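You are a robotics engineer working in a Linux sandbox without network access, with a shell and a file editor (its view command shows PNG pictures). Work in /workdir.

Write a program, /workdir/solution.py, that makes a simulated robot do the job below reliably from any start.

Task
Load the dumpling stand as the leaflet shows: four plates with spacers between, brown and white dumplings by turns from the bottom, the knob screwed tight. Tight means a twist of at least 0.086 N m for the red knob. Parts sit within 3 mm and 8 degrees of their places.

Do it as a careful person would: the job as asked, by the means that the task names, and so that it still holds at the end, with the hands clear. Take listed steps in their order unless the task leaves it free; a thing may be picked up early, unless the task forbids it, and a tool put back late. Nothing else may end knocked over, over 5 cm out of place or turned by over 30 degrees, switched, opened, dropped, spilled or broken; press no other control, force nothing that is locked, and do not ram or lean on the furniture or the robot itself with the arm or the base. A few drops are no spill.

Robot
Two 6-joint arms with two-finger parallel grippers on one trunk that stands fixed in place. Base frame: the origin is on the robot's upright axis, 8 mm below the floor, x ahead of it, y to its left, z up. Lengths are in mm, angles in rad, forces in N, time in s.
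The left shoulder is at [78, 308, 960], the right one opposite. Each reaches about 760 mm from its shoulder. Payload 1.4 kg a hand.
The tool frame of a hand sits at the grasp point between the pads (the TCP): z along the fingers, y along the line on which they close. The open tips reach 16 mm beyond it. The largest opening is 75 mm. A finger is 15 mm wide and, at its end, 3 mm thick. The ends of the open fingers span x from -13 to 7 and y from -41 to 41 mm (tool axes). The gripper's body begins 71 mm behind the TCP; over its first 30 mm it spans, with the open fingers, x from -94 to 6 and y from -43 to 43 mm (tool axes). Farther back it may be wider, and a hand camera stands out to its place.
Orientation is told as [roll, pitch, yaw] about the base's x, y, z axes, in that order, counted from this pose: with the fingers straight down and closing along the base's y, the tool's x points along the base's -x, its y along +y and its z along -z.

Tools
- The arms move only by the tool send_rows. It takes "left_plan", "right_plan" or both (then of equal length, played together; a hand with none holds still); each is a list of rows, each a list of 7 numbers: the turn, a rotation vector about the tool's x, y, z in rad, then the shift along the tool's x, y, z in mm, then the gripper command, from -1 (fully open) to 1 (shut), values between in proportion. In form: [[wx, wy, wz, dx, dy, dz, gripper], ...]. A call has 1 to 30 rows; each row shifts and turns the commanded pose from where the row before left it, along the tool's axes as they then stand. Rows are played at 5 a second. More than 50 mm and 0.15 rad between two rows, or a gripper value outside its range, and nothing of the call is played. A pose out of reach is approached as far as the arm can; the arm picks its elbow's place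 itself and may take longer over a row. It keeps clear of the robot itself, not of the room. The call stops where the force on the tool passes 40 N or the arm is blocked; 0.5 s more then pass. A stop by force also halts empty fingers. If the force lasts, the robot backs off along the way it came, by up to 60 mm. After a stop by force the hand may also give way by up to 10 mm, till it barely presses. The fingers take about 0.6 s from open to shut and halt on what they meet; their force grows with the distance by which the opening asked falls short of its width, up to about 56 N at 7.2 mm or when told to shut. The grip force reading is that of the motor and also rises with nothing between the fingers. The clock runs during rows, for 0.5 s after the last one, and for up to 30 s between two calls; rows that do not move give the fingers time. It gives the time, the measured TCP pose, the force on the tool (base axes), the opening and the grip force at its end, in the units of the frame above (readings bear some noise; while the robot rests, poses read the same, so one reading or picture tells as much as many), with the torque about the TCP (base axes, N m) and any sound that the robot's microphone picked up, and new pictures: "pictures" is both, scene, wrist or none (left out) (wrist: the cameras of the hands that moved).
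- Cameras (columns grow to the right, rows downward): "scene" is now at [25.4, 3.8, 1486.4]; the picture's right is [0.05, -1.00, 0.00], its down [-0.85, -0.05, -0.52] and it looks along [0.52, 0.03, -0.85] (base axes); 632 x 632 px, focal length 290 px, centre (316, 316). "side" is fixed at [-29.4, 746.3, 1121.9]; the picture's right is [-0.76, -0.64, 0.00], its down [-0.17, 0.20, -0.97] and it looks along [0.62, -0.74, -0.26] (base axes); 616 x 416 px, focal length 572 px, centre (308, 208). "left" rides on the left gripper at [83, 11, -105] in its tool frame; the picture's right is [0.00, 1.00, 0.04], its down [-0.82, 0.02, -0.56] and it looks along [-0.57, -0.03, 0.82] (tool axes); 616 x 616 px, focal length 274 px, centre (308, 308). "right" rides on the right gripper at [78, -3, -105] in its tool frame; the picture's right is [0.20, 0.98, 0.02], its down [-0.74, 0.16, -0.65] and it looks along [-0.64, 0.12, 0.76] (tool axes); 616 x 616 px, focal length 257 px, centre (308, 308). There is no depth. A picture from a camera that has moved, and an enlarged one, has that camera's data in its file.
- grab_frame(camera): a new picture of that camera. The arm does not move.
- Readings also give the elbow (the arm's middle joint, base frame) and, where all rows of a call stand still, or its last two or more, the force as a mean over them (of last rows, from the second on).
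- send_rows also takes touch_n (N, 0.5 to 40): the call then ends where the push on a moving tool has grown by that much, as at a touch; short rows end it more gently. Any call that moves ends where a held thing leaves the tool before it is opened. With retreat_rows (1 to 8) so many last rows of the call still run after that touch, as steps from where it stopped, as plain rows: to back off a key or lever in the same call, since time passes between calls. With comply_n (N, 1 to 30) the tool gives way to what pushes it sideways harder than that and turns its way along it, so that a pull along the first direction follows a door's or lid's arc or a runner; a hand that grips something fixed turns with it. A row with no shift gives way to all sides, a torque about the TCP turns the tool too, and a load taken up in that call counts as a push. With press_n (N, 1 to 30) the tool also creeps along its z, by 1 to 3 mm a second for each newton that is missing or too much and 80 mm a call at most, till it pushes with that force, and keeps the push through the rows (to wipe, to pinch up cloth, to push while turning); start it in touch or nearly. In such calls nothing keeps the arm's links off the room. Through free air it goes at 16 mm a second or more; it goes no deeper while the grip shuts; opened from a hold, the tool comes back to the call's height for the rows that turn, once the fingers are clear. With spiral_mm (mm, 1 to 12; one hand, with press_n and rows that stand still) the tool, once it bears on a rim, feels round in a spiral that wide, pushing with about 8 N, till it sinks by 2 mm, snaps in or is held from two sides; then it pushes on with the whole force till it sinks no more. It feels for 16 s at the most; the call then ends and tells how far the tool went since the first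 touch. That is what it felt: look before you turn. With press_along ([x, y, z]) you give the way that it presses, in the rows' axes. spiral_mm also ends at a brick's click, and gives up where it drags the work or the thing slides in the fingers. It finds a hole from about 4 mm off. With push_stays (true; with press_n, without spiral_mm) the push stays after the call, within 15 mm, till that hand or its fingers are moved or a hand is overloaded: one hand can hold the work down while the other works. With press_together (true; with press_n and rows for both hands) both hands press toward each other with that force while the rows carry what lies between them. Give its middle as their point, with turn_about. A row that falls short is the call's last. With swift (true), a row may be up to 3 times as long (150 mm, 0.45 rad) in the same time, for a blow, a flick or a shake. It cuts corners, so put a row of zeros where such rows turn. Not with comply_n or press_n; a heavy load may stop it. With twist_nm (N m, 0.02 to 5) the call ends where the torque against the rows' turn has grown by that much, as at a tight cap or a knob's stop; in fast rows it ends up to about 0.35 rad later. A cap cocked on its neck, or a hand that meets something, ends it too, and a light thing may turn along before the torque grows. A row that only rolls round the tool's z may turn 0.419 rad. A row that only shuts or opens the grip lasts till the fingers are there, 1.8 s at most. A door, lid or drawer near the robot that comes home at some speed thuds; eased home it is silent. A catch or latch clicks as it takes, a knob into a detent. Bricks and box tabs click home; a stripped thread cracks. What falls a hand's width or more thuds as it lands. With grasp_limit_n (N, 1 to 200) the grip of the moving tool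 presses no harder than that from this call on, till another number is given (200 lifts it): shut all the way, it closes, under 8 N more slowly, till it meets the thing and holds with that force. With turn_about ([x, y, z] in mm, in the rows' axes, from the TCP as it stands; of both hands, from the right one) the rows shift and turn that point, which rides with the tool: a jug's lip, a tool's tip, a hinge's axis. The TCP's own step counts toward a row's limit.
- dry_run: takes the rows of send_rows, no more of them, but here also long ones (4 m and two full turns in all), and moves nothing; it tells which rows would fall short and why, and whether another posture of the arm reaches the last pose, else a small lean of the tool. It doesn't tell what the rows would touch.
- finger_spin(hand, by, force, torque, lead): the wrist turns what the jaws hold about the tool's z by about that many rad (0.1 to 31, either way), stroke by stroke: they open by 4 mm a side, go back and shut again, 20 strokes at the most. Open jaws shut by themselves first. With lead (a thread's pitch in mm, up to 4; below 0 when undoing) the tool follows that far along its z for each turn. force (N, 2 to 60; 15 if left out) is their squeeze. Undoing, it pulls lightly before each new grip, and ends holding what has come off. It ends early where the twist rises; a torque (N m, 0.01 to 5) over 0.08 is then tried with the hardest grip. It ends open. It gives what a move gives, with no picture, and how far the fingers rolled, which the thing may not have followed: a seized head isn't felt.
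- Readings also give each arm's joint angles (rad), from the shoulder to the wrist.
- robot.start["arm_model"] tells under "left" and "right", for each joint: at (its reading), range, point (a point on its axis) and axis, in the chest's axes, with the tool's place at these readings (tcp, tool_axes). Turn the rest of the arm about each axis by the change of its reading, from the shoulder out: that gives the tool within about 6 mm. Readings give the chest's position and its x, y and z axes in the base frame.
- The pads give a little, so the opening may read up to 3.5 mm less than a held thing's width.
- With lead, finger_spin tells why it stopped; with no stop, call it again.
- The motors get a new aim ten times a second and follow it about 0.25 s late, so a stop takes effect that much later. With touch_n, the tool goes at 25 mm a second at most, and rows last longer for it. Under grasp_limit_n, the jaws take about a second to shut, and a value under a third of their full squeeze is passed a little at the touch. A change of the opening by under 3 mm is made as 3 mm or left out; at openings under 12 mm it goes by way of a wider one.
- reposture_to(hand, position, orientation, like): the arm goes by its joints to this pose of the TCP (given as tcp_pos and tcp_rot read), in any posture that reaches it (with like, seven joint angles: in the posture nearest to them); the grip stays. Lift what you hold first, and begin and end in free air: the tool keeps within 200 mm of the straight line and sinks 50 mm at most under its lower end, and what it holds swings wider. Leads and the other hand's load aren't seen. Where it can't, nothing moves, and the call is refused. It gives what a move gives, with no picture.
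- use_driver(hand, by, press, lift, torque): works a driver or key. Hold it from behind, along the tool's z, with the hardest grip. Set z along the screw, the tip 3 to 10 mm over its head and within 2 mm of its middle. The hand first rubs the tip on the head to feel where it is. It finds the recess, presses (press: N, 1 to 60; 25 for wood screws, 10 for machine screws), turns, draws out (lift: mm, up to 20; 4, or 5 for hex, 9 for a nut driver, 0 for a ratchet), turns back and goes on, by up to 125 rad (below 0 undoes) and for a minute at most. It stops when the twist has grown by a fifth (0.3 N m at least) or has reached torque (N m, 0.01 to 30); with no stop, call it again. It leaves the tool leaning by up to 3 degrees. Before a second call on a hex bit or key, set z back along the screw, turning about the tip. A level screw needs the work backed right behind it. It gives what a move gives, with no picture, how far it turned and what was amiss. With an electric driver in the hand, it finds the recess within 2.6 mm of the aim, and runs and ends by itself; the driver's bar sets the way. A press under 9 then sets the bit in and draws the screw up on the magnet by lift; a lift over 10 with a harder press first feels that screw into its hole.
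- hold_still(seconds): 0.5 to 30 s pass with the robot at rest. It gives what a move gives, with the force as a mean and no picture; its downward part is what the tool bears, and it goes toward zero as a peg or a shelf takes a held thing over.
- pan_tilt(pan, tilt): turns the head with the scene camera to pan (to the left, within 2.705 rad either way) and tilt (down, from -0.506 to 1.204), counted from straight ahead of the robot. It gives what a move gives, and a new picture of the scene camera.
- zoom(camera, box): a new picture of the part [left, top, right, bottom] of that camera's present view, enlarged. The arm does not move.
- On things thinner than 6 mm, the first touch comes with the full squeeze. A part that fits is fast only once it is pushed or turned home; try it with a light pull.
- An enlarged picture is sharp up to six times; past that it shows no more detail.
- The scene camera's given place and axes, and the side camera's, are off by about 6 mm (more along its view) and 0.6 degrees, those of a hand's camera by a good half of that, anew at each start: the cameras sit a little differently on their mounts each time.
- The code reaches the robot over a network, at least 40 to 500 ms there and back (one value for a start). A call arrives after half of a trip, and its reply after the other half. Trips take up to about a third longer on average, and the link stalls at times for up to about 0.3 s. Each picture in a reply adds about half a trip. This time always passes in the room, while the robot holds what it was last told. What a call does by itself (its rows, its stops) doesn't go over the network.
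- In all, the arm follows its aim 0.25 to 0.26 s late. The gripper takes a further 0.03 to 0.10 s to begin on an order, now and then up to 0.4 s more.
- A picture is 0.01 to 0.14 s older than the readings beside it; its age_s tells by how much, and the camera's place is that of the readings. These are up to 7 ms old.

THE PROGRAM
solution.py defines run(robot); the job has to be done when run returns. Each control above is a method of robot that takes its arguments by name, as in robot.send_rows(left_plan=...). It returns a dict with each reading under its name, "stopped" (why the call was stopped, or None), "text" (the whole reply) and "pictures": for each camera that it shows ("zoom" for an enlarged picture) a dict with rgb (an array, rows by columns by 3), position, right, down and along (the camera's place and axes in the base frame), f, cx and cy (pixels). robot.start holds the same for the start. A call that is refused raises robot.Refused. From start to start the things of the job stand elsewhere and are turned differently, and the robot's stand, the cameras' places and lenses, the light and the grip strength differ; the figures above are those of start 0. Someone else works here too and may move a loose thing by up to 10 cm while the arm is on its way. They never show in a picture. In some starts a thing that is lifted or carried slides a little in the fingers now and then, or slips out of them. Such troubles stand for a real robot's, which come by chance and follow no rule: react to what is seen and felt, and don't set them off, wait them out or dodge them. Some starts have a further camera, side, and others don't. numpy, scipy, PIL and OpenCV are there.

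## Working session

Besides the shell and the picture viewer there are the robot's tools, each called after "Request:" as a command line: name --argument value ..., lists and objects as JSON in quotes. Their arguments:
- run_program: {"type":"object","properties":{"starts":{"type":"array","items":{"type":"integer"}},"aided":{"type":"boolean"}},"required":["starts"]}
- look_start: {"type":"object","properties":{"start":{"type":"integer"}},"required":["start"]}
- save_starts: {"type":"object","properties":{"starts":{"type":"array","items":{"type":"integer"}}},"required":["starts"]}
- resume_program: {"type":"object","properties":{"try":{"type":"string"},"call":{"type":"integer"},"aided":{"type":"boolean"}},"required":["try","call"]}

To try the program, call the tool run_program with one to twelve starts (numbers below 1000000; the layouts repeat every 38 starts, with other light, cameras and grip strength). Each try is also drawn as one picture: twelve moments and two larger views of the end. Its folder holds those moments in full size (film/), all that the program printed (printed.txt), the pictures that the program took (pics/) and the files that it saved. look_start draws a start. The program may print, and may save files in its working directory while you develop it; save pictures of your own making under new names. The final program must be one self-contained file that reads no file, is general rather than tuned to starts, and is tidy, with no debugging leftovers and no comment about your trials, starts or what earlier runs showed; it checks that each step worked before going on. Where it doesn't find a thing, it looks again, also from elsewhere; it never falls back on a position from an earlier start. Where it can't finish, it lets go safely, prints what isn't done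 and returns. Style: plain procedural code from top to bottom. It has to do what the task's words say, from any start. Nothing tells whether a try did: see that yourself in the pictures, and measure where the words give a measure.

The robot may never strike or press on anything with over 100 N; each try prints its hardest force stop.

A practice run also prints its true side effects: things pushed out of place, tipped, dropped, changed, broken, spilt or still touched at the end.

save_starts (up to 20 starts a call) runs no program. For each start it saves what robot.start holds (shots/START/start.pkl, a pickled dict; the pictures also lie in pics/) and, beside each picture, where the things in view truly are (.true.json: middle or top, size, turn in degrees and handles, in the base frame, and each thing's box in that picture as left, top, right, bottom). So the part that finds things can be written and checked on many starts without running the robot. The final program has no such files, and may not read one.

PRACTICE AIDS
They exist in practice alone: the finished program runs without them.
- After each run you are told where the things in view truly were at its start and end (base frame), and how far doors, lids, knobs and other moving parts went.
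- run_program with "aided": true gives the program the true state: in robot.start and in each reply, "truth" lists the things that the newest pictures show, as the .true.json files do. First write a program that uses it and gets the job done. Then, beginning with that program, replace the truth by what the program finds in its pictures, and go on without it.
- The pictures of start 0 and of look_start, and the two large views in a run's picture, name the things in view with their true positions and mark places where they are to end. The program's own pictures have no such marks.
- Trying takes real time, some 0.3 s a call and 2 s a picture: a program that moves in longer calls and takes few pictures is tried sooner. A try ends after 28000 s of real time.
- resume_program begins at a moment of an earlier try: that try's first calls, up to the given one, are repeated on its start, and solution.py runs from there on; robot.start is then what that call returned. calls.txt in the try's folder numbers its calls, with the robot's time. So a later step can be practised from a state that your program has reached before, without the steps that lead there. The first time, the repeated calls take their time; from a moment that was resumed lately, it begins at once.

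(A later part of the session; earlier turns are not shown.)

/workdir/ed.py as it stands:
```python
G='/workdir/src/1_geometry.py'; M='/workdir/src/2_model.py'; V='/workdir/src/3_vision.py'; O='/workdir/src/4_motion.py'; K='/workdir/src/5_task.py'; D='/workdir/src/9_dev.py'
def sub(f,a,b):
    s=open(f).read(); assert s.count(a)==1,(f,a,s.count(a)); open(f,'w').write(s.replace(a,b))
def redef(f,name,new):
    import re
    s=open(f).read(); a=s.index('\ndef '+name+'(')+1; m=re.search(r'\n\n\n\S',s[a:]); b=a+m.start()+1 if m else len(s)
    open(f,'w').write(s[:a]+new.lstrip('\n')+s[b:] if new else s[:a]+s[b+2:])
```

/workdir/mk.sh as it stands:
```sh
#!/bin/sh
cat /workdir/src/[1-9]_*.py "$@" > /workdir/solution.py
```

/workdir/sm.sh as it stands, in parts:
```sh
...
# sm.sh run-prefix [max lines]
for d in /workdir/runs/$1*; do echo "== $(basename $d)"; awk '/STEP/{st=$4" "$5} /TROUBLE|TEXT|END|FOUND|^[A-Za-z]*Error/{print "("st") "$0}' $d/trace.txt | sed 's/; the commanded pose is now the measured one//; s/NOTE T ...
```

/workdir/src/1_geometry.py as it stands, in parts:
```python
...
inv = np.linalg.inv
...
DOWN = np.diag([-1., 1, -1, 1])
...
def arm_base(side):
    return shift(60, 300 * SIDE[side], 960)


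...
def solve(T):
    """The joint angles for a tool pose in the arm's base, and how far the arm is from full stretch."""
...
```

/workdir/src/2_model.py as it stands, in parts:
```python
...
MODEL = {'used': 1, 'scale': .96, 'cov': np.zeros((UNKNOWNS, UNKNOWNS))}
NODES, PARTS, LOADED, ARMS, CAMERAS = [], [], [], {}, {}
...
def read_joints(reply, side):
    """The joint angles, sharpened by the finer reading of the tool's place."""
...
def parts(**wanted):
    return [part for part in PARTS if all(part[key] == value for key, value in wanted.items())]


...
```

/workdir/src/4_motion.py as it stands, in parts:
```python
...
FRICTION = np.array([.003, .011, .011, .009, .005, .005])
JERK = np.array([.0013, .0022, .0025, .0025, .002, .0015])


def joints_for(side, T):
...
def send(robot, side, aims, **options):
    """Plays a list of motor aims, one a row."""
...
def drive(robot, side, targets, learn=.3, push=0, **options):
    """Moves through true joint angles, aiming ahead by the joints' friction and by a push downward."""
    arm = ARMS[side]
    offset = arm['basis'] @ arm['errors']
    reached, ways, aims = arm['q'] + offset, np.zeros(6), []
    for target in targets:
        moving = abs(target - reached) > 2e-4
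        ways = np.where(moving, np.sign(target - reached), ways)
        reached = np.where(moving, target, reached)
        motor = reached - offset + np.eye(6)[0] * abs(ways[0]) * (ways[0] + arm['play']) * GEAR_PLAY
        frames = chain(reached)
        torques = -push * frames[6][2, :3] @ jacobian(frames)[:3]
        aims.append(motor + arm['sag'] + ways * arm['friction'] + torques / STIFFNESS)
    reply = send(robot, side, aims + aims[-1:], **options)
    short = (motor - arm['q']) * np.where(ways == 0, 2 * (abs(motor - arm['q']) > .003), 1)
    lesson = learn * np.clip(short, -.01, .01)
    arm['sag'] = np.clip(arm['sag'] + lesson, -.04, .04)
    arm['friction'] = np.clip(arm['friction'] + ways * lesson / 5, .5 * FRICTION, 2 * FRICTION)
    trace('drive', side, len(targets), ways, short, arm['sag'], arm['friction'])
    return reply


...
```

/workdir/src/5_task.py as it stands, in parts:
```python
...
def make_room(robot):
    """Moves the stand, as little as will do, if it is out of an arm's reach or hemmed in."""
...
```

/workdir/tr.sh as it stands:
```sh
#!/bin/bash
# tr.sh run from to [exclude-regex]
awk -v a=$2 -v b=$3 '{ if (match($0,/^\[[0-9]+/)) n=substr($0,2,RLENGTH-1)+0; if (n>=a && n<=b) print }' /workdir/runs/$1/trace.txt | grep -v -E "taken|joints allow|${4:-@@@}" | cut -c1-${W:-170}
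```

```bash
cd /workdir && for r in 017_start1 017_start4 019_start8 019_start10; do echo == $r; grep -A6 -E "NOTE gap 1[6-9]\... 1[6-9]\... 3[0-9]" runs/$r/trace.txt | grep -E "drive|gap" | cut -c1-150 | head -9; done; W=170 ./tr.sh 017_start1 26 60 "look"
```

```text
== 017_start1
== 017_start4
== 019_start8
[68 139s] NOTE gap 18.20 17.49 32.00
[69 141s]   drive left 5 [ 0 -1 -1  1  0  0] [-0.  -1.5  1.  -8.7  0.  -0. ] F [-0.8, 0.4, -2.9] gap 18.20
[71 148s]   drive left 28 [-1  1  1 -1  1  1] [-2.2 -7.1  3.8  0.4  3.3  0.6] F [0.1, -1.2, 0.4] gap 18.20
[249 469s] NOTE gap 18.50 17.55 36.00
[250 471s]   drive left 5 [ 0 -1 -1  1  0  0] [  0.  -12.6   3.6 -19.5   0.   -0. ] F [0.0, -0.5, -1.7] gap 17.50
[415 752s] NOTE gap 18.50 17.55 35.60
[416 754s]   drive left 5 [ 1 -1 -1  1 -1  1] [-0.1 -8.7 -1.9 -5.8  1.8 -1.9] F [-1.5, 0.1, -1.3] gap 18.50
[602 1077s] NOTE gap 17.80 17.56 35.50
[603 1079s]   drive left 5 [ 1 -1 -1  1 -1  1] [  0.3  -4.3   3.1 -12.   -0.8   0.4] F [-0.3, -0.8, -2.0] gap 17.80
== 019_start10
[139 273s] NOTE gap 17.20 16.58 36.00
[140 275s]   drive left 5 [-1 -1 -1  1  0 -1] [-2.   1.1  1.7 -5.4  0.   4. ] F [0.4, -0.3, -2.0] gap 17.20
[142 282s]   drive left 28 [-1  1 -1 -1  1 -1] [-1.8 -9.3  1.2  5.6 -8.9 -1.1] F [-1.7, 1.0, 0.5] gap 17.20
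[150 287s] NOTE gap 17.20 16.59 36.00
[151 293s]   drive left 24 [ 1  1 -1  1  1  1] [-4.5 -9.9 -1.7  1.5  4.8 -2.1] F [0.1, -0.9, -1.7] gap 17.20
[152 299s]   drive right 27 [-1  1 -1  1 -1  1] [-1.3 -4.6 -0.5 -2.6 -3.9  2.7] F [-0.6, 0.8, -0.6] gap 75.00
[493 978s] NOTE gap 16.40 16.57 35.00
[494 980s]   drive left 5 [ 0 -1 -1  1  0  0] [ -6.4   0.9  -2.4 -34.5  -0.   -6.8] F [-0.9, 0.5, -2.4] gap 16.40
[26 66s] STEP 0 plate steel []
[26 66s] PLAN 23.98 pl3 [388. 284. 753.] left [37. 54.] [527. 135. 759.] -0.02
[27 76s]   drive left 24 [-1  1  1  1  1 -1] [  0.9   3.6  -4.8 -13.5   6.6   5.3] F [1.2, 0.2, 2.1] gap 32.40
[29 78s]   drive left 5 [ 1  1  1 -1 -1  1] [-0.7 -1.4 -5.4 -5.7  1.5 -2. ] F [-0.8, 0.0, 1.3] gap 32.40
[30 79s]   drive left 1 [-1  0  0 -1  0  1] [ 3.7 -0.   0.  -1.2 -0.   0.6] F [0.8, 0.4, 1.1] gap 32.40
[30 79s]  settle pick<fetch left 1 [0.08 1.46 0.15]
[31 81s]   drive left 5 [ 1  1 -1 -1 -1  1] [-1.4 -1.6 -0.3 13.2 -0.8 -7.6] F [-2.0, 0.1, 1.7] gap 32.40
[33 82s]   drive left 1 [-1  1  0  0  0 -1] [-0.3  0.5  0.  -7.  -0.   4.1] F [0.3, -0.3, 0.6] gap 32.40
[33 82s]  settle pick<fetch left 1 [0.33 0.16 0.03]
[34 84s] NOTE gap 18.60 18.08
[35 86s] TRUTH steamer plate (391.0, 272.0, 789.0, 0, -178.0)
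[35 86s]   drive left 6 [ 1 -1 -1  1 -1  1] [ 0.8  3.   1.5 -6.5  6.4  0.3] F [0.0, 0.2, -1.9] gap 18.60
[36 86s] seek pl3 [0.44 0.47 0.49 0.71 0.82 0.76 0.5  0.48 0.43]
[36 86s] NOTE hold 7.73 [-9.47 -2.72] tilt 54.54
[37 92s] TRUTH steamer plate (524.0, 123.0, 973.0, 2, 136.0)
[37 92s]   drive left 21 [-1  1 -1 -1 -1  1] [  0.3  -5.4  -2.6 -14.   -1.1   2.1] F [-0.7, 1.0, 0.3] gap 18.60
[40 93s] TRUTH steamer plate (525.0, 123.0, 960.0, 2, 136.0)
[40 93s]   drive left 1 [ 0  1  1 -1  0  1] [ -0.   -0.6   1.7 -10.   -6.4   0.9] F [-1.0, -0.6, 0.7] gap 18.60
[41 94s] TRUTH steamer plate (526.0, 123.0, 962.0, 3, 136.0)
[41 94s]   drive left 1 [ 0  0  0 -1  0 -1] [-0.   0.   0.  -2.3  0.  -2.6] F [-0.3, -0.4, -0.4] gap 18.60
[41 94s]  settle start_on_rod<thread left 2 [ 0.47 -0.2  -0.06]
[44 96s] TRUTH steamer plate (526.0, 123.0, 957.0, 2, 136.0)
[44 96s]   drive left 1 [0 1 0 0 0 0] [ 0.   0.5 -0.  -0.  -0.   0. ] F [-1.2, 0.2, 0.0] gap 18.60
[45 97s] TRUTH steamer plate (526.0, 123.0, 958.0, 2, 136.0)
[45 97s]   drive left 1 [ 0  0  0 -1  0  0] [-0.  -0.   0.  -0.6  0.  -0. ] F [-0.3, 0.4, -1.2] gap 18.60
[45 97s]  settle start_on_rod<thread left 2 [-0.07  0.16 -0.59]
[46 98s] TRUTH steamer plate (525.0, 123.0, 938.0, 1, 136.0)
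[46 98s]   drive left 5 [0 1 0 0 0 0] [-0.  -5.6 -0.   0.  -0.   0. ] F [-0.4, 0.1, -1.2] gap 18.60
[46 98s] NOTE dip -17.44 [-1.2   0.79]
[47 101s] TRUTH steamer plate (526.0, 122.0, 910.0, 3, 136.0)
[47 101s]   drive left 10 [ 0  1  1 -1 -1 -1] [-0.  -2.9  3.1 -0.5 -2.5  0.2] F [1.8, -1.1, -0.6] gap 18.60
[48 104s] TRUTH steamer plate (526.0, 122.0, 885.0, 3, 136.0)
[48 104s]   drive left 9 [-1  1  1 -1 -1  0] [ 0.6 -0.1 -1.2  5.5 -2.2  0. ] F [0.2, -0.2, 0.3] gap 18.60
[49 107s] TRUTH steamer plate (526.0, 123.0, 859.0, 3, 136.0)
[49 107s]   drive left 10 [ 1  1  1 -1 -1  0] [ 1.5  2.9 -0.9  1.5  2.9 -0. ] F [0.5, -0.5, -0.1] gap 18.60
[50 110s] TRUTH steamer plate (526.0, 122.0, 832.0, 3, 136.0)
[50 110s]   drive left 10 [-1  1  1 -1  1 -1] [ 0.3  1.6 -0.   0.4 -1.9 -1.1] F [0.8, 0.1, 0.2] gap 18.60
[51 112s] TRUTH steamer plate (527.0, 123.0, 806.0, 3, 136.0)
[51 112s]   drive left 10 [ 1  1  1 -1 -1 -1] [-1.1  2.8 -3.   2.9  5.   1.4] F [-0.2, -0.6, -0.8] gap 18.60
[52 115s] TRUTH steamer plate (527.0, 122.0, 778.0, 3, 136.0)
[52 115s]   drive left 10 [-1  1 -1 -1  1  1] [-0.9 -1.   2.3 -3.1 -2.5 -1.3] F [-1.8, 1.2, 0.5] gap 18.60
[52 115s] NOTE lowered 0.56
[53 117s] TRUTH steamer plate (527.0, 122.0, 778.0, 0, 136.0)
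[54 120s]   drive left 10 [-1 -1  1  1  1 -1] [-0.5 -1.1  7.7  3.9 -2.2 -0. ] F [-0.3, 0.4, -0.5] gap 27.60
[55 123s]   drive left 15 [ 1  1 -1  1 -1  1] [ 3.4 -3.8 -1.1 16.9 -6.1  4.4] F [-0.5, -0.2, -1.6] gap 74.60
[57 123s] NOTE placed True [ 0.25 -0.16] 0.26 0.10
[57 123s] STEP 1 dumpling brown []
[58 126s]   drive right 4 [-1  1 -1  1  1  1] [-1.7  4.6 -9.3  5.8  0.5  2.2] F [-2.3, -1.1, -0.4] gap 75.00
[58 126s] PLAN 29.94 br9 [ 445. -268.  761.] right [ 5. 45.] [488. 143. 765.] 0.00
[59 132s]   drive right 19 [-1  1  1 -1 -1  1] [-2.9 -5.7 -4.5  5.6  2.5 -2.7] F [0.4, 0.5, 0.2] gap 47.00
```

```bash
cd /workdir && cat > /tmp/e.py <<'EOF'
from ed import *
sub(O, '''    """Moves through true joint angles, aiming ahead by the joints' friction and by a push downward."""
    arm = ARMS[side]
''', '''    """Moves through true joint angles, aiming ahead by the joints' friction, the load and a push downward."""
    arm = ARMS[side]
    push -= STAND_WEIGHT * len(parts(kind='stand', state='held', side=side))
''')
sub(O, "JERK = np.array([.0013, .0022, .0025, .0025, .002, .0015])\n", "JERK = np.array([.0013, .0022, .0025, .0025, .002, .0015])\nSTAND_WEIGHT = 6.3\n")
EOF
PYTHONPATH=. python3 /tmp/e.py; cat > /tmp/x.py <<'EOF'
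RESUME='/workdir/runs/019_start10/c0026.pkl'
def load(robot):
    MODEL['troubles'] = 0
    make_room(robot)
def withdraw(robot): pass
EOF
./mk.sh /tmp/x.py
```

```text
(no output)
```

Request:
resume_program --try "019_start10" --call 26 --aided true

```text
start 10: the program ran to its end; ended at 104 s after 23 calls; force stops 0; side effects: none; picture: runs/034_start10/film.png
truly, at the start (base frame, mm): stand foot middle [463.0, 113.0, 828.0], turned -82.0 degrees; steamer plate middle [508.0, 281.0, 749.0], turned -116.0 degrees; brown dumpling middle [502.0, -232.0, 759.0], turned -37.0 degrees; brown dumpling middle [449.0, -227.0, 759.0], turned -53.0 degrees; brown dumpling middle [376.0, -225.0, 759.0], turned 170.0 degrees; black spacer middle [365.0, 178.0, 748.0], turned 167.0 degrees; steamer plate middle [528.0, 443.0, 749.0], turned -177.0 degrees; white dumpling middle [508.0, -105.0, 759.0], turned -157.0 degrees; white dumpling middle [449.0, -90.0, 759.0], turned -89.0 degrees; white dumpling middle [367.0, -101.0, 759.0], turned 172.0 degrees; black spacer middle [376.0, 103.0, 748.0], turned 166.0 degrees; steamer plate middle [356.0, 295.0, 749.0], turned 101.0 degrees; brown dumpling middle [490.0, -151.0, 759.0], turned 1.0 degrees; brown dumpling middle [433.0, -164.0, 759.0], turned -84.0 degrees; brown dumpling middle [376.0, -149.0, 759.0], turned -2.0 degrees; black spacer middle [385.0, 55.0, 748.0], turned 75.0 degrees
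truly, at the end (base frame, mm): stand foot middle [472.0, 116.0, 828.0], turned -82.0 degrees; steamer plate middle [508.0, 281.0, 749.0], turned -116.0 degrees; brown dumpling middle [502.0, -232.0, 759.0], turned -37.0 degrees; brown dumpling middle [449.0, -227.0, 759.0], turned -53.0 degrees; brown dumpling middle [376.0, -225.0, 759.0], turned 170.0 degrees; black spacer middle [365.0, 178.0, 748.0], turned 167.0 degrees; steamer plate middle [528.0, 443.0, 749.0], turned -177.0 degrees; white dumpling middle [508.0, -105.0, 759.0], turned -157.0 degrees; white dumpling middle [449.0, -90.0, 759.0], turned -89.0 degrees; white dumpling middle [367.0, -101.0, 759.0], turned 172.0 degrees; black spacer middle [376.0, 103.0, 748.0], turned 166.0 degrees; steamer plate middle [356.0, 295.0, 749.0], turned 101.0 degrees; brown dumpling middle [490.0, -151.0, 759.0], turned 1.0 degrees; brown dumpling middle [433.0, -164.0, 759.0], turned -84.0 degrees; brown dumpling middle [376.0, -149.0, 759.0], turned -2.0 degrees; black spacer middle [385.0, 55.0, 748.0], turned 75.0 degrees
```

```bash
cd /workdir && cut -c1-190 $(ls -d runs/* | tail -1)/trace.txt
```

```text
[26 72s] PLAN 179.71 st4 [461. 113. 743.] left [-25.  55.] [476. 113. 737.] 0.00
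[27 75s]   drive left 11 [-1  1 -1 -1  1 -1] [-2.   0.4  0.8 -1.7  3.5  0.2] F [-1.1, 1.0, 0.1] gap 22.40
[28 75s] look left behold<pick s=0.920 9 
[29 78s]   drive left 5 [-1  1  1 -1  1 -1] [-0.  -0.9 -5.3  4.4 -0.   1.1] F [0.5, 0.2, 1.4] gap 22.40
[29 78s]  settle pick<make_room left 0 [ 0.66 -0.36  1.74]
[30 80s]   drive left 5 [-1  1  1 -1  0  1] [ 1.1 -0.5  0.6 -2.7 -0.  -2.1] F [0.2, 0.7, 0.7] gap 22.40
[31 80s] look left behold<pick s=0.920 8 
[32 81s]   drive left 1 [ 0  1  0 -1  1 -1] [-0.   1.3  0.   3.2 -0.7  0.6] F [-0.2, -0.2, -1.1] gap 22.40
[33 82s]   drive left 1 [ 0  0  0  1  0 -1] [-0.  -0.   0.   1.8  0.   0.4] F [-0.4, 1.0, 0.0] gap 22.40
[33 82s]  settle pick<make_room left 2 [-0.25  0.29 -0.76]
[35 84s] NOTE gap 6.40 7.36 52.90
[36 86s] TRUTH stand foot (460.0, 114.0, 857.0, 1, -82.0)
[36 86s]   drive left 5 [ 0 -1 -1  1  0  0] [  0.    3.7   2.6 -14.1   0.    0. ] F [1.1, 0.1, -6.9] gap 6.40
[37 86s] look left pick<make_room s=0.920 9 st4*:0.92/1(0.5 -0.8 -0.3|0.4 0.0) wh14:0.76/10(1.2 -1.6 1.7|0.2 -0.2)
[38 88s] TRUTH stand foot (475.0, 116.0, 864.0, 0, -82.0)
[38 88s]   drive left 4 [ 1  1 -1 -1 -1  1] [  0.3   4.6   4.4 -14.9   1.   -5.1] F [-1.6, 1.0, -5.9] gap 6.40
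[39 88s] look left set_down<make_room s=0.920 6 st4*:0.96/0(0.3 -0.2 -0.2|0.2 -0.0)
[40 91s] TRUTH stand foot (472.0, 114.0, 836.0, 0, -82.0)
[40 91s]   drive left 8 [-1  1  1 -1  0 -1] [  1.4   3.7   4.4 -20.2   0.   -0.2] F [0.0, -0.3, -4.8] gap 6.40
[41 92s] TRUTH stand foot (475.0, 115.0, 832.0, 0, -82.0)
[41 92s]   drive left 1 [ 1  1  0 -1  0  0] [-0.1  3.6  0.  -5.3  0.   0. ] F [-2.0, 0.4, -5.5] gap 6.40
[42 93s] TRUTH stand foot (474.0, 116.0, 831.0, 0, -82.0)
[42 93s]   drive left 1 [ 0  0  0  1 -1  1] [ 0.   0.   0.  -1.3  0.6  1.2] F [1.5, 0.4, -6.8] gap 6.40
[42 93s]  settle set_down<make_room left 2 [ 0.05 -0.07 -0.37]
[43 95s] TRUTH stand foot (473.0, 116.0, 829.0, 1, -82.0)
[43 95s]   drive left 5 [0 1 0 0 0 0] [ 0.   3.4 -0.  -0.  -0.   0. ] F [-1.5, 1.1, -4.6] gap 6.40
[45 98s] TRUTH stand foot (472.0, 116.0, 828.0, 0, -82.0)
[46 101s]   drive left 10 [ 1 -1  1  1 -1  1] [-2.1 -3.2 -3.5 15.   1.1  0. ] F [1.1, -0.1, -0.3] gap 15.40
[47 104s]   drive left 10 [ 1  1 -1  1 -1  1] [ 1.7 -6.  -4.5  8.7 -7.3 11.4] F [-1.6, -0.1, -1.3] gap 74.80
[48 104s] look left inspect<make_room s=0.920 12 
[49 104s] look right inspect<make_room s=0.920 8 st4:0.81/10(-1.0 2.1 1.9|0.1 0.0)
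[49 104s] END 0 cpu 1.35
```

```bash
cd /workdir && for d in runs/019*; do echo "== $d"; awk '/STEP/{st=$4" "$5} /TROUBLE|END|thud/{print "("st") "$0}' $d/trace.txt | grep -v "row 3 (right hand): the held" | sed 's/; the commanded pose is now the measured one//; s/NOTE TROUBLE/!/; s/the right arm was stopped: //; s/the left arm was stopped: //' | awk '{k=$0; sub(/\[.*\]/,"",k); if (k!=p) print; p=k}' | cut -c1-120 | head -12; done
```

```text
== runs/019_start10
(0 plate) [50 112s] ! something has been moved 
(0 plate) [148 282s] ! the held plate or the stand is not where it should be 
(4 spacer) [440 869s] ! the fingers did not get hold of the spacer 
(6 dumpling) [552 1083s] ! the fingers did not get hold of the dumpling 
(6 dumpling) [751 1412s] ! the held dumpling or the stand is not where it should be 
(6 dumpling) [755 1422s] ! the left arm fell short of its aim 
(6 dumpling) [777 1462s] END 6 cpu 107.64
== runs/019_start11
(1 dumpling) [222 495s] ! the held dumpling or the stand is not where it should be 
(1 dumpling) [226 505s] END 1 cpu 42.90
== runs/019_start12
(0 plate) [35 87s] ! stopped in row 6 (left hand): the held thing left the tool 
(2 dumpling) [185 377s] ! stopped in row 13 (right hand): the held thing left the tool 
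(2 dumpling) [284 602s] ! stopped in row 6 (right hand): the held thing left the tool 
(4 spacer) [378 754s] ! the fingers did not get hold of the spacer 
(4 spacer) [382 763s] ! the left arm fell short of its aim 
(9 spacer) [655 1190s] ! something has been moved 
(13 dumpling) [988 1804s] ! the held dumpling or the stand is not where it should be 
(15 plate) [1097 1976s] ! the fingers did not get hold of the plate 
(15 plate) [1195 2178s] ! no further steel plate is to be seen 
(15 plate) [1260 2385s] END 15 cpu 163.05
== runs/019_start14
(12 dumpling) [808 1550s] ! stopped in row 1 (right hand): the held thing left the tool 
(15 plate) [968 1829s] ! the fingers did not get hold of the plate 
(15 plate) [1010 1909s] ! the left arm fell short of its aim 
(15 plate) [1052 1981s] ! the fingers did not get hold of the plate 
(15 plate) [1133 2141s] END 15 cpu 116.20
== runs/019_start16
(8 dumpling) [495 938s] ! stopped in row 1 (right hand): the held thing left the tool 
(9 spacer) [555 1054s] ! the left arm fell short of its aim 
(9 spacer) [707 1231s] ! the spacer does not go onto the rod 
(10 plate) [1525 2161s] ! the fingers did not get hold of the plate 
(10 plate) [1641 2359s] ! the left arm fell short of its aim 
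(10 plate) [1656 2373s] END 10 cpu 111.95
== runs/019_start18
(5 plate) [393 708s] ! the fingers did not get hold of the plate 
(5 plate) [768 1253s] ! the plate does not go onto the rod 
(5 plate) [789 1291s] END 5 cpu 68.74
== runs/019_start19
(4 spacer) [299 604s] TEXT send_rows ['heard: thud']
(5 plate) [330 649s] ! the fingers did not get hold of the plate 
(5 plate) [597 1153s] END 5 cpu 78.82
== runs/019_start2
(7 dumpling) [358 692s] ! the fingers did not get hold of the dumpling 
(8 dumpling) [477 962s] ! the fingers did not get hold of the dumpling 
(8 dumpling) [525 1062s] ! the held dumpling or the stand is not where it should be 
(8 dumpling) [566 1152s] ! the fingers did not get hold of the dumpling 
(12 dumpling) [830 1678s] ! the fingers did not get hold of the dumpling 
(13 dumpling) [1001 2061s] ! the fingers did not get hold of the dumpling 
(14 spacer) [1061 2185s] ! no spacer can be reached 
(14 spacer) [1067 2199s] ! the left arm fell short of its aim 
(14 spacer) [1074 2206s] END 14 cpu 122.39
== runs/019_start3
(8 dumpling) [494 936s] ! the dumpling is not where it was 
(9 spacer) [614 1128s] ! the spacer does not sit on the stand 
(9 spacer) [621 1153s] ! no spacer can be reached 
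(9 spacer) [665 1307s] END 9 cpu 86.10
== runs/019_start6
(1 dumpling) [68 164s] ! stopped in row 15 (right hand): the held thing left the tool 
(2 dumpling) [105 248s] ! the top plate did not turn as it should 
(3 dumpling) [166 389s] ! stopped in row 19 (right hand): the held thing left the tool 
(3 dumpling) [186 439s] ! stopped in row 1 (right hand): the held thing left the tool 
(10 plate) [571 1197s] ! the plate does not sit on the stand 
(10 plate) [617 1310s] ! the fingers did not get hold of the plate 
(10 plate) [702 1488s] ! the plate does not sit on the stand 
(10 plate) [719 1551s] ! no further steel plate is to be seen 
(10 plate) [784 1795s] END 10 cpu 176.28
== runs/019_start7
(1 dumpling) [138 303s] ! the dumpling is not where it was 
(3 dumpling) [260 524s] ! stopped in row 2 (right hand): the held thing left the tool 
(3 dumpling) [264 534s] ! stopped in row 26 (right hand): the held thing left the tool 
(3 dumpling) [268 537s] ! stopped in row 2 (right hand): the held thing left the tool 
(3 dumpling) [270 539s] ! stopped in row 1 (right hand): the held thing left the tool 
(3 dumpling) [275 543s] END 3 cpu 45.59
== runs/019_start8
(3 dumpling) [179 342s] ! stopped in row 1 (right hand): the held thing left the tool 
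(20 [('wh11',) [1246 2164s] END 20 cpu 138.33
```

```bash
cd /workdir && W=170 ./tr.sh 019_start19 312 352 "TRUTH"; cat /tmp/l.py; python3 /tmp/l.py 019_start19 326 333
```

```text
[312 626s]   drive left 1 [ 0  0 -1  0  0 -1] [  0.    0.  -34.1  12.9   0.    2.2] F [-0.3, -0.1, -0.9] gap 30.60
[313 627s]   drive left 1 [ 0  0 -1  1  0  1] [ -0.    0.  -34.7   6.9   0.   -1.7] F [0.1, -0.9, -0.6] gap 30.60
[314 628s]   drive left 1 [ 0  0 -1  0  0 -1] [  0.   -0.  -30.   -0.    0.    8.9] F [-0.2, -0.1, 0.2] gap 30.60
[315 629s]   drive left 1 [ 0  0 -1  0  0  1] [  0.    0.  -30.9   7.3  -0.   -1.1] F [-0.2, -0.2, -0.7] gap 30.60
[316 630s]   drive left 1 [ 0  0 -1  1  0  0] [  0.    0.  -33.9   6.9   0.    0. ] F [-0.6, 0.0, -0.8] gap 30.60
[316 630s]  settle pick<fetch left 9 [12.57  1.2   7.42]
[317 633s]   drive left 6 [-1  1 -1 -1  1 -1] [  1.5   3.6 -34.9   9.2  -2.8   1.4] F [-1.9, 1.2, 1.3] gap 30.60
[318 633s] look left behold<pick s=0.922 11 
[319 634s]   drive left 1 [ 0  1 -1  0  0  1] [ -0.    2.1 -34.4  17.9   0.   -4.4] F [-0.8, 0.6, 1.5] gap 30.60
[320 636s]   drive left 1 [ 0  0 -1  0  1 -1] [  0.    0.  -28.4   7.2  -0.6   2.3] F [0.5, 0.1, 0.3] gap 30.60
[321 637s]   drive left 1 [ 0  0 -1  0  0  0] [ -0.   -0.  -26.4   0.    0.   -0. ] F [-0.1, 0.1, 0.8] gap 30.60
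[322 638s]   drive left 1 [ 0  0 -1  0  0  1] [ -0.    0.  -26.2  -0.    0.   -0.3] F [-0.7, 0.2, -0.2] gap 30.60
[323 639s]   drive left 1 [ 0  0 -1  0  0  0] [  0.    0.  -26.6   0.    0.   -0. ] F [-0.7, -0.2, 1.6] gap 30.60
[324 640s]   drive left 1 [ 0  0 -1  0  0  0] [  0.    0.  -26.6   0.    0.   -0. ] F [-1.4, 0.8, 0.1] gap 30.60
[325 642s]   drive left 1 [ 0  0 -1  0  0  0] [  0.    0.  -26.6   0.    0.   -0. ] F [1.1, -0.5, -0.3] gap 30.60
[326 643s]   drive left 1 [ 0  0 -1  0  0  0] [  0.    0.  -26.6   0.    0.   -0. ] F [-0.8, 0.0, 0.9] gap 30.60
[327 644s]   drive left 1 [ 0  0 -1  0  0  0] [  0.    0.  -26.6   0.    0.   -0. ] F [-1.3, -0.3, 0.1] gap 30.60
[328 645s]   drive left 1 [ 0  0 -1  0  0  0] [  0.    0.  -26.6   0.    0.   -0. ] F [-0.5, -0.5, -0.4] gap 30.60
[328 645s]  settle pick<fetch left 9 [11.5   0.84  6.2 ]
[330 649s] NOTE gap 0.00 16.59 18.50
[330 649s] NOTE TROUBLE the fingers did not get hold of the plate 
[330 649s] STEP 5 plate steel []
[333 654s]   drive left 9 [ 1 -1  1  1 -1  1] [ -2.4  16.9 -56.3 -40.2   6.   -6.9] F [0.6, -0.5, -0.6] gap 9.90
[334 660s]   drive left 25 [ 1  1 -1  1  1 -1] [-29.4 -22.4  33.  -66.9  -5.8 -31.6] F [-0.4, -0.5, -1.2] gap 9.90
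[335 666s]   drive right 24 [-1  1 -1  1 -1  1] [-0.   0.4 -0.9 -0.8 -3.7 -4.4] F [-0.3, 0.8, -1.8] gap 74.80
[338 666s] look scene survey<recover s=0.922 20 pl3:0.18/1
[338 666s] look scene survey<recover s=0.922 7 pl3:0.14/1
[338 666s] look scene survey<recover s=0.922 9 
[338 666s] FOUND pl3 0.36 [481. 245. 756.] lean 0.31 0.75
[339 675s]   drive left 21 [-1  1 -1 -1 -1  1] [ 11.4  12.  -21.4 -26.9  -0.   16.1] F [-1.9, 0.1, -0.5] gap 74.50
[340 680s]   drive right 24 [ 1  1 -1  1  1 -1] [ -3.2  -0.8   2.2  -3.3   8.2 -11.1] F [-1.9, 0.2, -0.9] gap 74.80
[340 680s] PLAN 27.74 pl3 [481. 245. 756.] left [-27.  50.] [507.  56. 802.] -0.02
[341 685s]   drive left 13 [ 1  1  1 -1  1 -1] [  4.8  -1.8 -52.5 -11.8   1.9   6.4] F [-0.7, 0.5, 1.9] gap 30.40
[342 685s] look left behold<pick s=0.922 15 
[343 688s]   drive left 6 [-1  1 -1 -1  1 -1] [  1.6  -1.2 -32.3  -1.9  -2.4   8.5] F [-0.9, 0.4, 0.6] gap 30.40
[344 689s]   drive left 1 [ 1  0 -1  0 -1  1] [  1.4   0.  -27.1  -0.    3.7   0.7] F [-0.4, -1.1, -0.5] gap 30.40
[345 690s]   drive left 1 [ 0  0 -1  0  1  0] [  0.   -0.  -28.7   0.   -2.2   0. ] F [-0.7, -0.3, 0.0] gap 30.40
[346 691s]   drive left 1 [ 0  0 -1  0  0 -1] [  0.    0.  -27.8  -0.    0.    2.7] F [-0.8, 0.1, -0.8] gap 30.40
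[347 692s]   drive left 1 [ 0  0 -1  0  0  1] [  0.   -0.  -28.4  -0.   -0.   -4.6] F [-0.9, 0.1, -0.4] gap 30.40
[348 694s]   drive left 1 [ 0  0 -1  0  0 -1] [ -0.    0.  -29.4   0.    0.    3.6] F [-0.3, -0.5, 0.1] gap 30.40
[349 695s]   drive left 1 [ 0  0 -1  0  0  1] [ -0.   -0.  -28.9  -6.6   0.   -4. ] F [-0.2, -0.4, -0.3] gap 30.40
[350 696s]   drive left 1 [ 0  0 -1  0 -1  0] [ -0.    0.  -27.   -0.    4.1   0. ] F [0.1, 0.8, 0.0] gap 30.40
[351 697s]   drive left 1 [ 0  0 -1  0  1  0] [  0.   -0.  -27.9   0.   -3.9  -0. ] F [-0.4, 0.0, -0.4] gap 30.40
[352 698s]   drive left 1 [ 0  0 -1  0 -1  0] [ -0.    0.  -27.2  -0.    6.2  -0. ] F [0.1, 0.1, -0.4] gap 30.40
import pickle,sys,numpy as np
np.set_printoptions(precision=2,suppress=True,linewidth=200)
log=pickle.load(open(f'runs/{sys.argv[1]}/log.pkl','rb'))
for i in range(int(sys.argv[2]),int(sys.argv[3])):
    n,k,r=log[i]
    if n!='send_rows': print(i,n); continue
    s='right' if 'right_plan' in k else 'left'
    P=np.array(k[s+'_plan'])
    print(i,s[0],len(P),'sum',P[:,3:6].sum(0),'ask %.1f'%(37.5*(1-P[-1,6])),{a:b for a,b in k.items() if 'plan' not in a},'t',r['time_s'],'gap',r[s+'_finger_gap'],'F',r[s+'_gripper_force'],r[s+'_tcp_pos'],r['stopped'])
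326 l 2 sum [0. 0. 0.] ask 30.6 {} t 642.6 gap 30.6 F 0.1 [473.4, 260.1, 759.7] None
327 l 2 sum [0. 0. 0.] ask 30.6 {} t 643.9 gap 30.6 F 0.2 [473.4, 260.1, 759.7] None
328 l 2 sum [0. 0. 0.] ask 30.6 {} t 645.1 gap 30.6 F 0.1 [473.4, 260.1, 759.7] None
329 l 1 sum [ 20.25 -11.27  -3.3 ] ask 30.6 {} t 646.2 gap 30.6 F 0.0 [468.3, 258.9, 758.7] None
330 l 3 sum [0. 0. 0.] ask 0.0 {'grasp_limit_n': 40} t 648.6 gap 0.0 F 18.5 [466.7, 258.2, 758.9] None
331 l 1 sum [ 4.04 -5.11 -2.24] ask 0.0 {} t 649.6 gap 0.0 F 17.6 [460.8, 255.5, 758.8] None
332 l 3 sum [0. 0. 0.] ask 9.0 {'grasp_limit_n': 200} t 651.0 gap 9.9 F 0.1 [460.8, 255.5, 758.7] None
```

```bash
cd /workdir && cat > /tmp/s.py <<'EOF'
import pickle,glob,sys,numpy as np
np.set_printoptions(precision=1,suppress=True,linewidth=200)
for run in sys.argv[1:]:
    log=pickle.load(open(f'runs/{run}/log.pkl','rb'))
    stops=[(i,'L' if 'left_plan' in k else 'R') for i,(n,k,r) in enumerate(log) if r.get('stopped')]
    print(run); last=0
    for f in sorted(glob.glob(f'runs/{run}/c*.pkl'))[2:][:26]:
        m,n,p,l,a,c,N=pickle.load(open(f,'rb'))
        print(N,len(l),a['left']['sag']*1e3,a['right']['sag']*1e3,''.join(s for i,s in stops if last<i<=N)); last=N
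EOF
python3 /tmp/s.py 019_start19 | head -24; python3 /tmp/s.py 017_start1 | awk 'NR%3==1'; python3 - <<'EOF'
import pickle
log=pickle.load(open('/workdir/runs/019_start19/log.pkl','rb'))
print(log[81][2]['text'])
for i in (78,79,80,81,82,83,84,85): print(i,log[i][0],list(log[i][1])[:1],log[i][2].get('left_tcp_pos'))
EOF
```

```text
019_start19
26 0 [-0.2 -2.4  2.3 -1.3 -0.7  0.7] [-0.1  0.8 -1.  -0.1  1.8 -1. ] 
58 1 [-0.5  0.  -1.5 -9.   3.4  2.5] [-0.1  0.8 -1.  -0.1  1.8 -1. ] 
81 1 [ -1.8  -0.5   2.5 -10.8   2.2   0.1] [-2.4 -1.6 -0.1 -0.6 -0.1 -2.2] R
102 1 [-6.9 -0.8 -0.2 -4.8  6.9 -4.9] [ 2.  -0.7  0.3 -2.1 -3.1  0.1] R
122 1 [-12.    2.2  -4.2  -5.6   5.3  -6.1] [ 0.1 -0.3 -0.6 -0.8 -4.4  0.1] R
142 1 [-17.9   7.6  -7.1  -8.7   1.2  -6.4] [-0.3 -3.8  1.6  2.5 -0.3  0.6] R
179 2 [-25.6  19.6 -14.8 -15.4  -7.4  -0.4] [-0.6 -3.4  1.9 -0.4 -0.1 -0. ] 
229 3 [-26.3  31.6 -26.8 -19.7 -11.1   5.6] [ 0.2 -7.6  5.2 -1.2  0.2 -1.4] 
238 3 [-26.3  31.6 -26.8 -19.7 -11.1   5.6] [-2.9 -6.4  4.4 -1.9  5.4 -4.6] R
271 4 [-29.6  32.3 -26.8 -19.3  -8.3   3. ] [-0.  -5.7  0.1 -0.9  4.1 -2. ] 
303 5 [-29.6  32.3 -26.8 -19.3  -8.3   3. ] [-0.8 -3.  -1.1  0.7  3.2  0.8] 
330 5 [-38.7  38.3 -40.   36.3  -3.5  -3.6] [-0.8 -3.  -1.1  0.7  3.2  0.8] 
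367 5 [-34.4  36.6 -40.   27.1  -2.2   0.2] [-1.7 -3.1 -0.7 -0.6  4.6 -3.5] 
404 5 [-31.2  35.8 -40.   38.3  -2.3   5. ] [-2.  -3.9  0.6 -2.3  3.4 -3. ] 
441 5 [-37.8  37.6 -40.   40.    3.7  -2.6] [-2.2 -4.6  0.6 -3.   3.1 -3.9] 
479 5 [-23.9  37.  -40.   28.6  -3.6   6.6] [-0.6 -3.  -0.7 -3.3  4.3 -4.2] 
516 5 [-40.   40.  -40.   14.3  40.   -5.4] [ 0.2 -4.6  3.3 -6.7  2.6 -2.3] 
553 5 [-37.8  34.7 -40.   21.4  -3.8   2.2] [ 0.3 -3.2 -0.  -3.5  2.5 -3.6] 
017_start1
83 2 [ 4.   0.5 -1.9 -7.3 -4.   3.2] [-0.8 -0.2 -3.6  1.9 -0.4 -2.6] 
199 5 [ 3.   1.8 -2.  -2.6 -2.7  4. ] [ -2.    3.4 -12.9   6.4  -0.1  -3.8] 
298 8 [  3.6  -1.5   3.1 -16.3  -1.3   4. ] [-4.   1.6 -9.7  6.5 -0.9 -4. ] 
389 11 [ 6.5 -3.6 -2.1 -5.2 -7.8  8. ] [ -2.2   4.5 -15.    9.1  -1.1  -2.2] 
496 14 [ 5.1  0.  -3.5 -1.3 -5.9  7.3] [ -2.9   8.  -20.9  13.4   1.7  -2.6] 
576 17 [  5.3  -9.2   6.6 -15.4  -3.1   6.7] [ -4.6   9.5 -23.7  14.    5.3  -4.5] 
690 19 [  2.8  -8.7  23.4 -16.   -2.8   3.1] [ -4.7  11.8 -32.   22.3   4.2  -3.8] 
722 19 [  1.9 -12.7  23.1 -14.4   2.3   7.8] [ -4.7  11.8 -32.   22.3   4.2  -3.8] 
time_s: 179.7
left_tcp_pos: [419.4, 209.8, 996.4]
left_tcp_rot: [-0.127, -0.722, -0.904]
left_ft_force: [-2.1, 0.4, -0.4]
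left_mean force: [-1.64, 0.21, -0.84]
left_moment: [-0.02, -0.02, 0.01]
left_finger_gap: 74.5
left_gripper_force: 0.1
left_joint angles: [0.054, 0.101, 0.0, 1.733, 0.881, 0.956, -0.761]
left_elbow: [106.9, 297.0, 1222.9]
right_tcp_pos: [417.0, -94.5, 760.4]
right_tcp_rot: [0.007, -0.831, 0.368]
right_ft_force: [0.4, 0.7, -1.3]
right_mean force: [0.03, 0.06, -0.12]
right_moment: [-0.01, -0.01, 0.01]
right_finger_gap: 27.6
right_gripper_force: 3.4
right_joint angles: [0.564, 0.557, 0.0, 2.389, -0.627, 1.707, 0.133]
right_elbow: [194.8, -214.9, 1184.0]
right joints allow a turn about the tool's z of: [1.92, -2.269]
chest position: [-0.0, -0.1, 960.1]
chest axes: [[1.0, 0.0, 0.0], [0.0, 1.0, 0.0], [0.0, 0.0, 1.0]]
head pan, tilt: [0.0, 0.998]
stopped in row 3 (right hand): the held thing left the tool; the commanded pose is now the measured one
78 grab_frame ['camera'] None
79 send_rows ['right_plan'] [419.4, 209.8, 996.4]
80 send_rows ['right_plan'] [419.4, 209.8, 996.4]
81 send_rows ['right_plan'] [419.4, 209.8, 996.4]
82 send_rows ['right_plan'] [419.5, 210.2, 996.4]
83 send_rows ['right_plan'] [419.5, 210.2, 996.4]
84 send_rows ['right_plan'] [419.5, 210.2, 996.4]
85 send_rows ['left_plan'] [242.4, 477.4, 1028.3]
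```

```bash
cd /workdir && ls runs/017_start1/c0*.pkl | tail -32 | head -8; cat > /tmp/x.py <<'EOF'
RESUME='/workdir/runs/019_start19/c0179.pkl'
def load(robot):
    arm = ARMS['left']
    r = robot.dry_run(left_plan=[[0,0,0,0,0,0,-1]]); print({k: v for k, v in r.items() if k != 'truth'})
    r = robot.dry_run(left_plan=[[0,0,0,0,0,900,-1]]); print(r['text'])
    def show(r): print(r['time_s'], r['left_tcp_pos'], r['left_tcp_rot'], r['left_finger_gap'], r['right_tcp_pos'], 1e3 * (read_joints(r, 'left') - solve(inv(arm_base('left')) @ arm['aim'])[0]), r['text'].split('\n')[-1])
    r = robot.hold_still(seconds=.5); show(r)
    T = arm['aim']; print(T[:3, 3], Rotation.from_matrix((T @ DOWN)[:3, :3]).as_euler('xyz'))
    for i in range(2):
        r = robot.reposture_to(hand='left', position=T[:3, 3].tolist(), orientation=Rotation.from_matrix((T @ DOWN)[:3, :3]).as_euler('xyz').tolist(), like=r['left_joint angles']); show(r)
        q = solve(inv(arm_base('left')) @ T)[0]
        for s in (1, -1, 1, -1):
            r = send(robot, 'left', [q + s * .06 * np.sin(t) for t in np.linspace(0, np.pi, 14)] + [q]); show(r)
def withdraw(robot): pass
EOF
./mk.sh /tmp/x.py
```

```text
runs/017_start1/c0353.pkl
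runs/017_start1/c0389.pkl
runs/017_start1/c0414.pkl
runs/017_start1/c0470.pkl
runs/017_start1/c0496.pkl
runs/017_start1/c0523.pkl
runs/017_start1/c0552.pkl
runs/017_start1/c0576.pkl
```

Request:
resume_program --try "019_start19" --call 179 --aided true

```text
start 19: the program ran to its end; ended at 428 s after 13 calls; force stops 0; side effects: none; picture: runs/035_start19/film.png
truly, at the start (base frame, mm): stand foot middle [512.0, 56.0, 830.0], turned -69.0 degrees; steamer plate middle [492.0, 257.0, 750.0], turned -9.0 degrees; brown dumpling middle [422.0, -88.0, 760.0], turned 103.0 degrees; brown dumpling middle [504.0, -75.0, 760.0], turned -60.0 degrees; brown dumpling middle [554.0, -58.0, 760.0], turned -113.0 degrees; black spacer middle [367.0, 84.0, 749.0], turned 61.0 degrees; steamer plate middle [460.0, 402.0, 750.0], turned -121.0 degrees; white dumpling middle [442.0, -221.0, 760.0], turned 40.0 degrees; white dumpling middle [506.0, -219.0, 760.0], turned 15.0 degrees; white dumpling middle [583.0, -197.0, 760.0], turned -168.0 degrees; black spacer middle [388.0, 49.0, 749.0], turned 69.0 degrees; steamer plate middle [347.0, 214.0, 750.0], turned 41.0 degrees; brown dumpling middle [447.0, -147.0, 760.0], turned -156.0 degrees; brown dumpling middle [496.0, -149.0, 760.0], turned 14.0 degrees; brown dumpling middle [565.0, -130.0, 760.0], turned 131.0 degrees; black spacer middle [413.0, -8.0, 749.0], turned -65.0 degrees
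truly, at the end (base frame, mm): stand foot middle [512.0, 56.0, 830.0], turned -69.0 degrees; steamer plate middle [492.0, 257.0, 750.0], turned -9.0 degrees; brown dumpling middle [422.0, -88.0, 760.0], turned 102.0 degrees; brown dumpling middle [479.0, 71.0, 775.0], turned -95.0 degrees; brown dumpling middle [554.0, -58.0, 760.0], turned -113.0 degrees; black spacer middle [367.0, 84.0, 749.0], turned 61.0 degrees; steamer plate middle [513.0, 56.0, 767.0], turned -113.0 degrees; white dumpling middle [442.0, -221.0, 760.0], turned 40.0 degrees; white dumpling middle [506.0, -219.0, 760.0], turned 15.0 degrees; white dumpling middle [583.0, -197.0, 760.0], turned -168.0 degrees; black spacer middle [388.0, 49.0, 749.0], turned 69.0 degrees; steamer plate middle [347.0, 214.0, 750.0], turned 41.0 degrees; brown dumpling middle [447.0, -148.0, 760.0], turned -156.0 degrees; brown dumpling middle [496.0, -149.0, 760.0], turned 14.0 degrees; brown dumpling middle [565.0, -130.0, 760.0], turned 131.0 degrees; black spacer middle [413.0, -8.0, 749.0], turned -65.0 degrees
{'stopped': None, 'text': 'every row is in reach', 'every row is in reach': '', 'pictures': {}}
left hand would fall short: row 1 (row 1: the arm is stretched; short by 406.0 mm and 0.0 rad; no clear posture reaches the last pose from here)
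395.3 [409.7, 211.6, 995.0] [-0.148, -0.71, -0.869] 74.5 [448.8, -113.6, 991.0] [ 33.89 -49.12  49.65  29.76   1.44  -2.03] head pan, tilt: [0.0, 0.998]
[426.   197.99 995.96] [-0.12 -0.73 -0.93]
396.3 [421.0, 199.9, 994.8] [-0.133, -0.724, -0.911] 74.5 [448.8, -113.6, 991.0] [ 4.19 -9.44 11.72 11.08 -0.34 -0.34] head pan, tilt: [0.0, 0.998]
400.0 [423.0, 200.8, 987.5] [-0.136, -0.707, -0.907] 74.5 [448.8, -113.6, 991.0] [ 2.92  9.91 12.54  5.28  9.61  1.06] head pan, tilt: [0.0, 0.998]
403.9 [428.2, 195.0, 1002.5] [-0.105, -0.758, -0.937] 74.5 [448.8, -113.6, 991.0] [ -2.42 -11.48  -2.03 -14.78 -11.16  -6.8 ] head pan, tilt: [0.0, 0.998]
407.7 [421.8, 200.9, 987.3] [-0.136, -0.703, -0.909] 74.5 [448.8, -113.6, 991.0] [ 1.5   8.11 13.72  9.49 12.51  3.05] head pan, tilt: [0.0, 0.998]
411.4 [429.1, 195.8, 1001.9] [-0.103, -0.756, -0.941] 74.5 [448.8, -113.6, 991.0] [ -0.89  -6.26  -6.94 -11.25 -10.55  -1.26] head pan, tilt: [0.0, 0.998]
412.4 [428.8, 195.7, 1001.9] [-0.105, -0.756, -0.941] 74.5 [448.8, -113.6, 991.0] [ -1.04  -6.21  -7.26  -9.6  -11.14  -0.88] head pan, tilt: [0.0, 0.998]
416.1 [424.3, 202.1, 988.2] [-0.134, -0.705, -0.911] 74.5 [448.8, -113.6, 991.0] [ 5.63 16.15  1.31 14.54 10.53  8.21] head pan, tilt: [0.0, 0.998]
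420.0 [428.9, 196.4, 1002.6] [-0.098, -0.752, -0.943] 74.5 [448.8, -113.6, 991.0] [-1.58 -8.58 -8.18 -8.32 -5.02 -0.15] head pan, tilt: [0.0, 0.998]
423.8 [424.6, 202.3, 985.9] [-0.138, -0.705, -0.911] 74.5 [448.8, -113.6, 991.0] [ 7.37 21.49  3.66 12.26  7.13 12.87] head pan, tilt: [0.0, 0.998]
427.5 [429.1, 195.7, 1002.2] [-0.103, -0.754, -0.942] 74.5 [448.8, -113.6, 991.0] [-1.7  -5.87 -9.07 -8.62 -9.19  0.02] head pan, tilt: [0.0, 0.998]
```

```bash
cd /workdir && cat > /tmp/s.py <<'EOF'
import pickle,glob,sys,numpy as np
np.set_printoptions(precision=0,suppress=True,linewidth=200)
for d in sorted(glob.glob('runs/017*')):
    F=sorted(glob.glob(f'{d}/c*.pkl'))[2:]
    S=[pickle.load(open(f,'rb')) for f in F]
    K=[s for s in S if len(s[3])==19]
    print(d)
    for s in [S[0]]+(K[:1]+K[-1:] if K else S[-1:]): print('  ',s[6],len(s[3]),s[4]['left']['sag']*1e3,s[4]['right']['sag']*1e3)
EOF
python3 /tmp/s.py
```

```text
runs/017_start0
   26 0 [ 1.  0.  2. -2. -1.  0.] [ 1.  1. -2. -0.  2.  1.]
   733 19 [ -0. -14.   8. -15.  -2.  -1.] [-1.  4.  1. -7. 18.  1.]
   1088 19 [-2. -8.  6. -8. -2. -2.] [  4.  14. -20.  -3.  14.   8.]
runs/017_start1
   26 0 [ 0. -1. -1. -0. -1.  1.] [-0. -1. -2.  1.  1. -1.]
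   652 19 [  5.  -9.   7. -15.  -3.   7.] [ -5.  11. -35.  25.   5.  -4.]
   935 19 [  1. -14.  26. -16.   0.   5.] [ -5.  12. -32.  22.   4.  -4.]
runs/017_start13
   26 0 [ 1. -1. -1.  1. -2. -1.] [-0.  1. -1. -1. -0.  2.]
   668 19 [ -1.  -3.   7. -16.   7.   3.] [ -3.   6. -12.   1.   4.  -2.]
   887 19 [ -1.  -4.  10. -13.   5.   1.] [ -4.   2.  -9.   9.   0. -12.]
runs/017_start15
   26 0 [-1.  2. -2.  0. -2.  1.] [-1. -3.  4. -4.  3. -1.]
   650 19 [ -2.   9. -31.   9.  -1.   5.] [-2. -3. -3.  2.  7. -3.]
   901 19 [ -3.  10. -28.  11.  -0.   4.] [ 0. -3.  2. -1.  8. -0.]
runs/017_start17
   26 0 [ 1. -1. -2.  1. -0.  0.] [-1. -2.  1. -0.  3. -1.]
   608 19 [ -2.   8. -14.  -1.  -2.  -3.] [  8.  -8.  10. -13.  -4.   9.]
   812 19 [ -6.   6. -11.  -1.   4.  -5.] [  5.  -8.  16. -17.  -0.   7.]
runs/017_start18
   26 0 [ 2.  4. -2.  1. -2. -0.] [-1. -3.  2.  0.  1. -3.]
   665 19 [  1. -10.   6.  -0.  -0.   3.] [  6. -15.  25. -22.  -5.   2.]
   975 19 [ 2. -2. -6.  3. -0.  4.] [  5. -32.  15. -34.  -6.  15.]
runs/017_start2
   26 0 [-1. -0. -1.  0.  1.  1.] [ 1.  2. -3. -2. -1.  1.]
   497 14 [ 2. -9.  5. -8. -1.  1.] [ -7. -13.   7.  -7.   5.  -5.]
runs/017_start3
   26 0 [-0. -0.  1. -1. -2.  4.] [ 1.  1. -3. -2. -1.  1.]
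   721 18 [  7.  -9.  10. -13.  -8.   5.] [  4.   2. -15.   4.   5.   2.]
runs/017_start4
   26 0 [ 2.  0. -1. -0. -3. -1.] [-1.  0. -0. -0.  1.  2.]
   612 19 [-2. -6.  4. -6. -0. -3.] [ -0.  14. -24.   7.   2.   2.]
   863 19 [-3. -6.  3. -3.  3. -2.] [  0.  35. -40.  33.   7.   5.]
runs/017_start5
   26 0 [-1. -1. -1.  1.  0.  2.] [ 1.  1. -3.  2.  1. -0.]
   634 19 [-5. -4.  2. -4.  5. -0.] [ 5. -5.  0. -4. -4. -3.]
   867 19 [ -4.  -7.  22. -18.   4.  -2.] [ 5. -5.  1. -2. -3. -1.]
runs/017_start6
   26 0 [ 1.  2. -4.  2. -4.  3.] [ 1.  1. -1.  1.  1. -0.]
   519 9 [  5.   7.   1. -13.   1.   5.] [  6.   0. -17.   2.  -3.  10.]
runs/017_start9
   26 0 [ 1.  0. -1.  0. -1.  1.] [-0.  0. -2.  1.  3. -0.]
   611 19 [  1. -15.  10. -14.   1.   1.] [  6.  -2.   3.  -4. -10.   0.]
   827 19 [  2. -10.  -0.   6.   0.   3.] [ 3. -6. 10. 11. -7. -7.]
```

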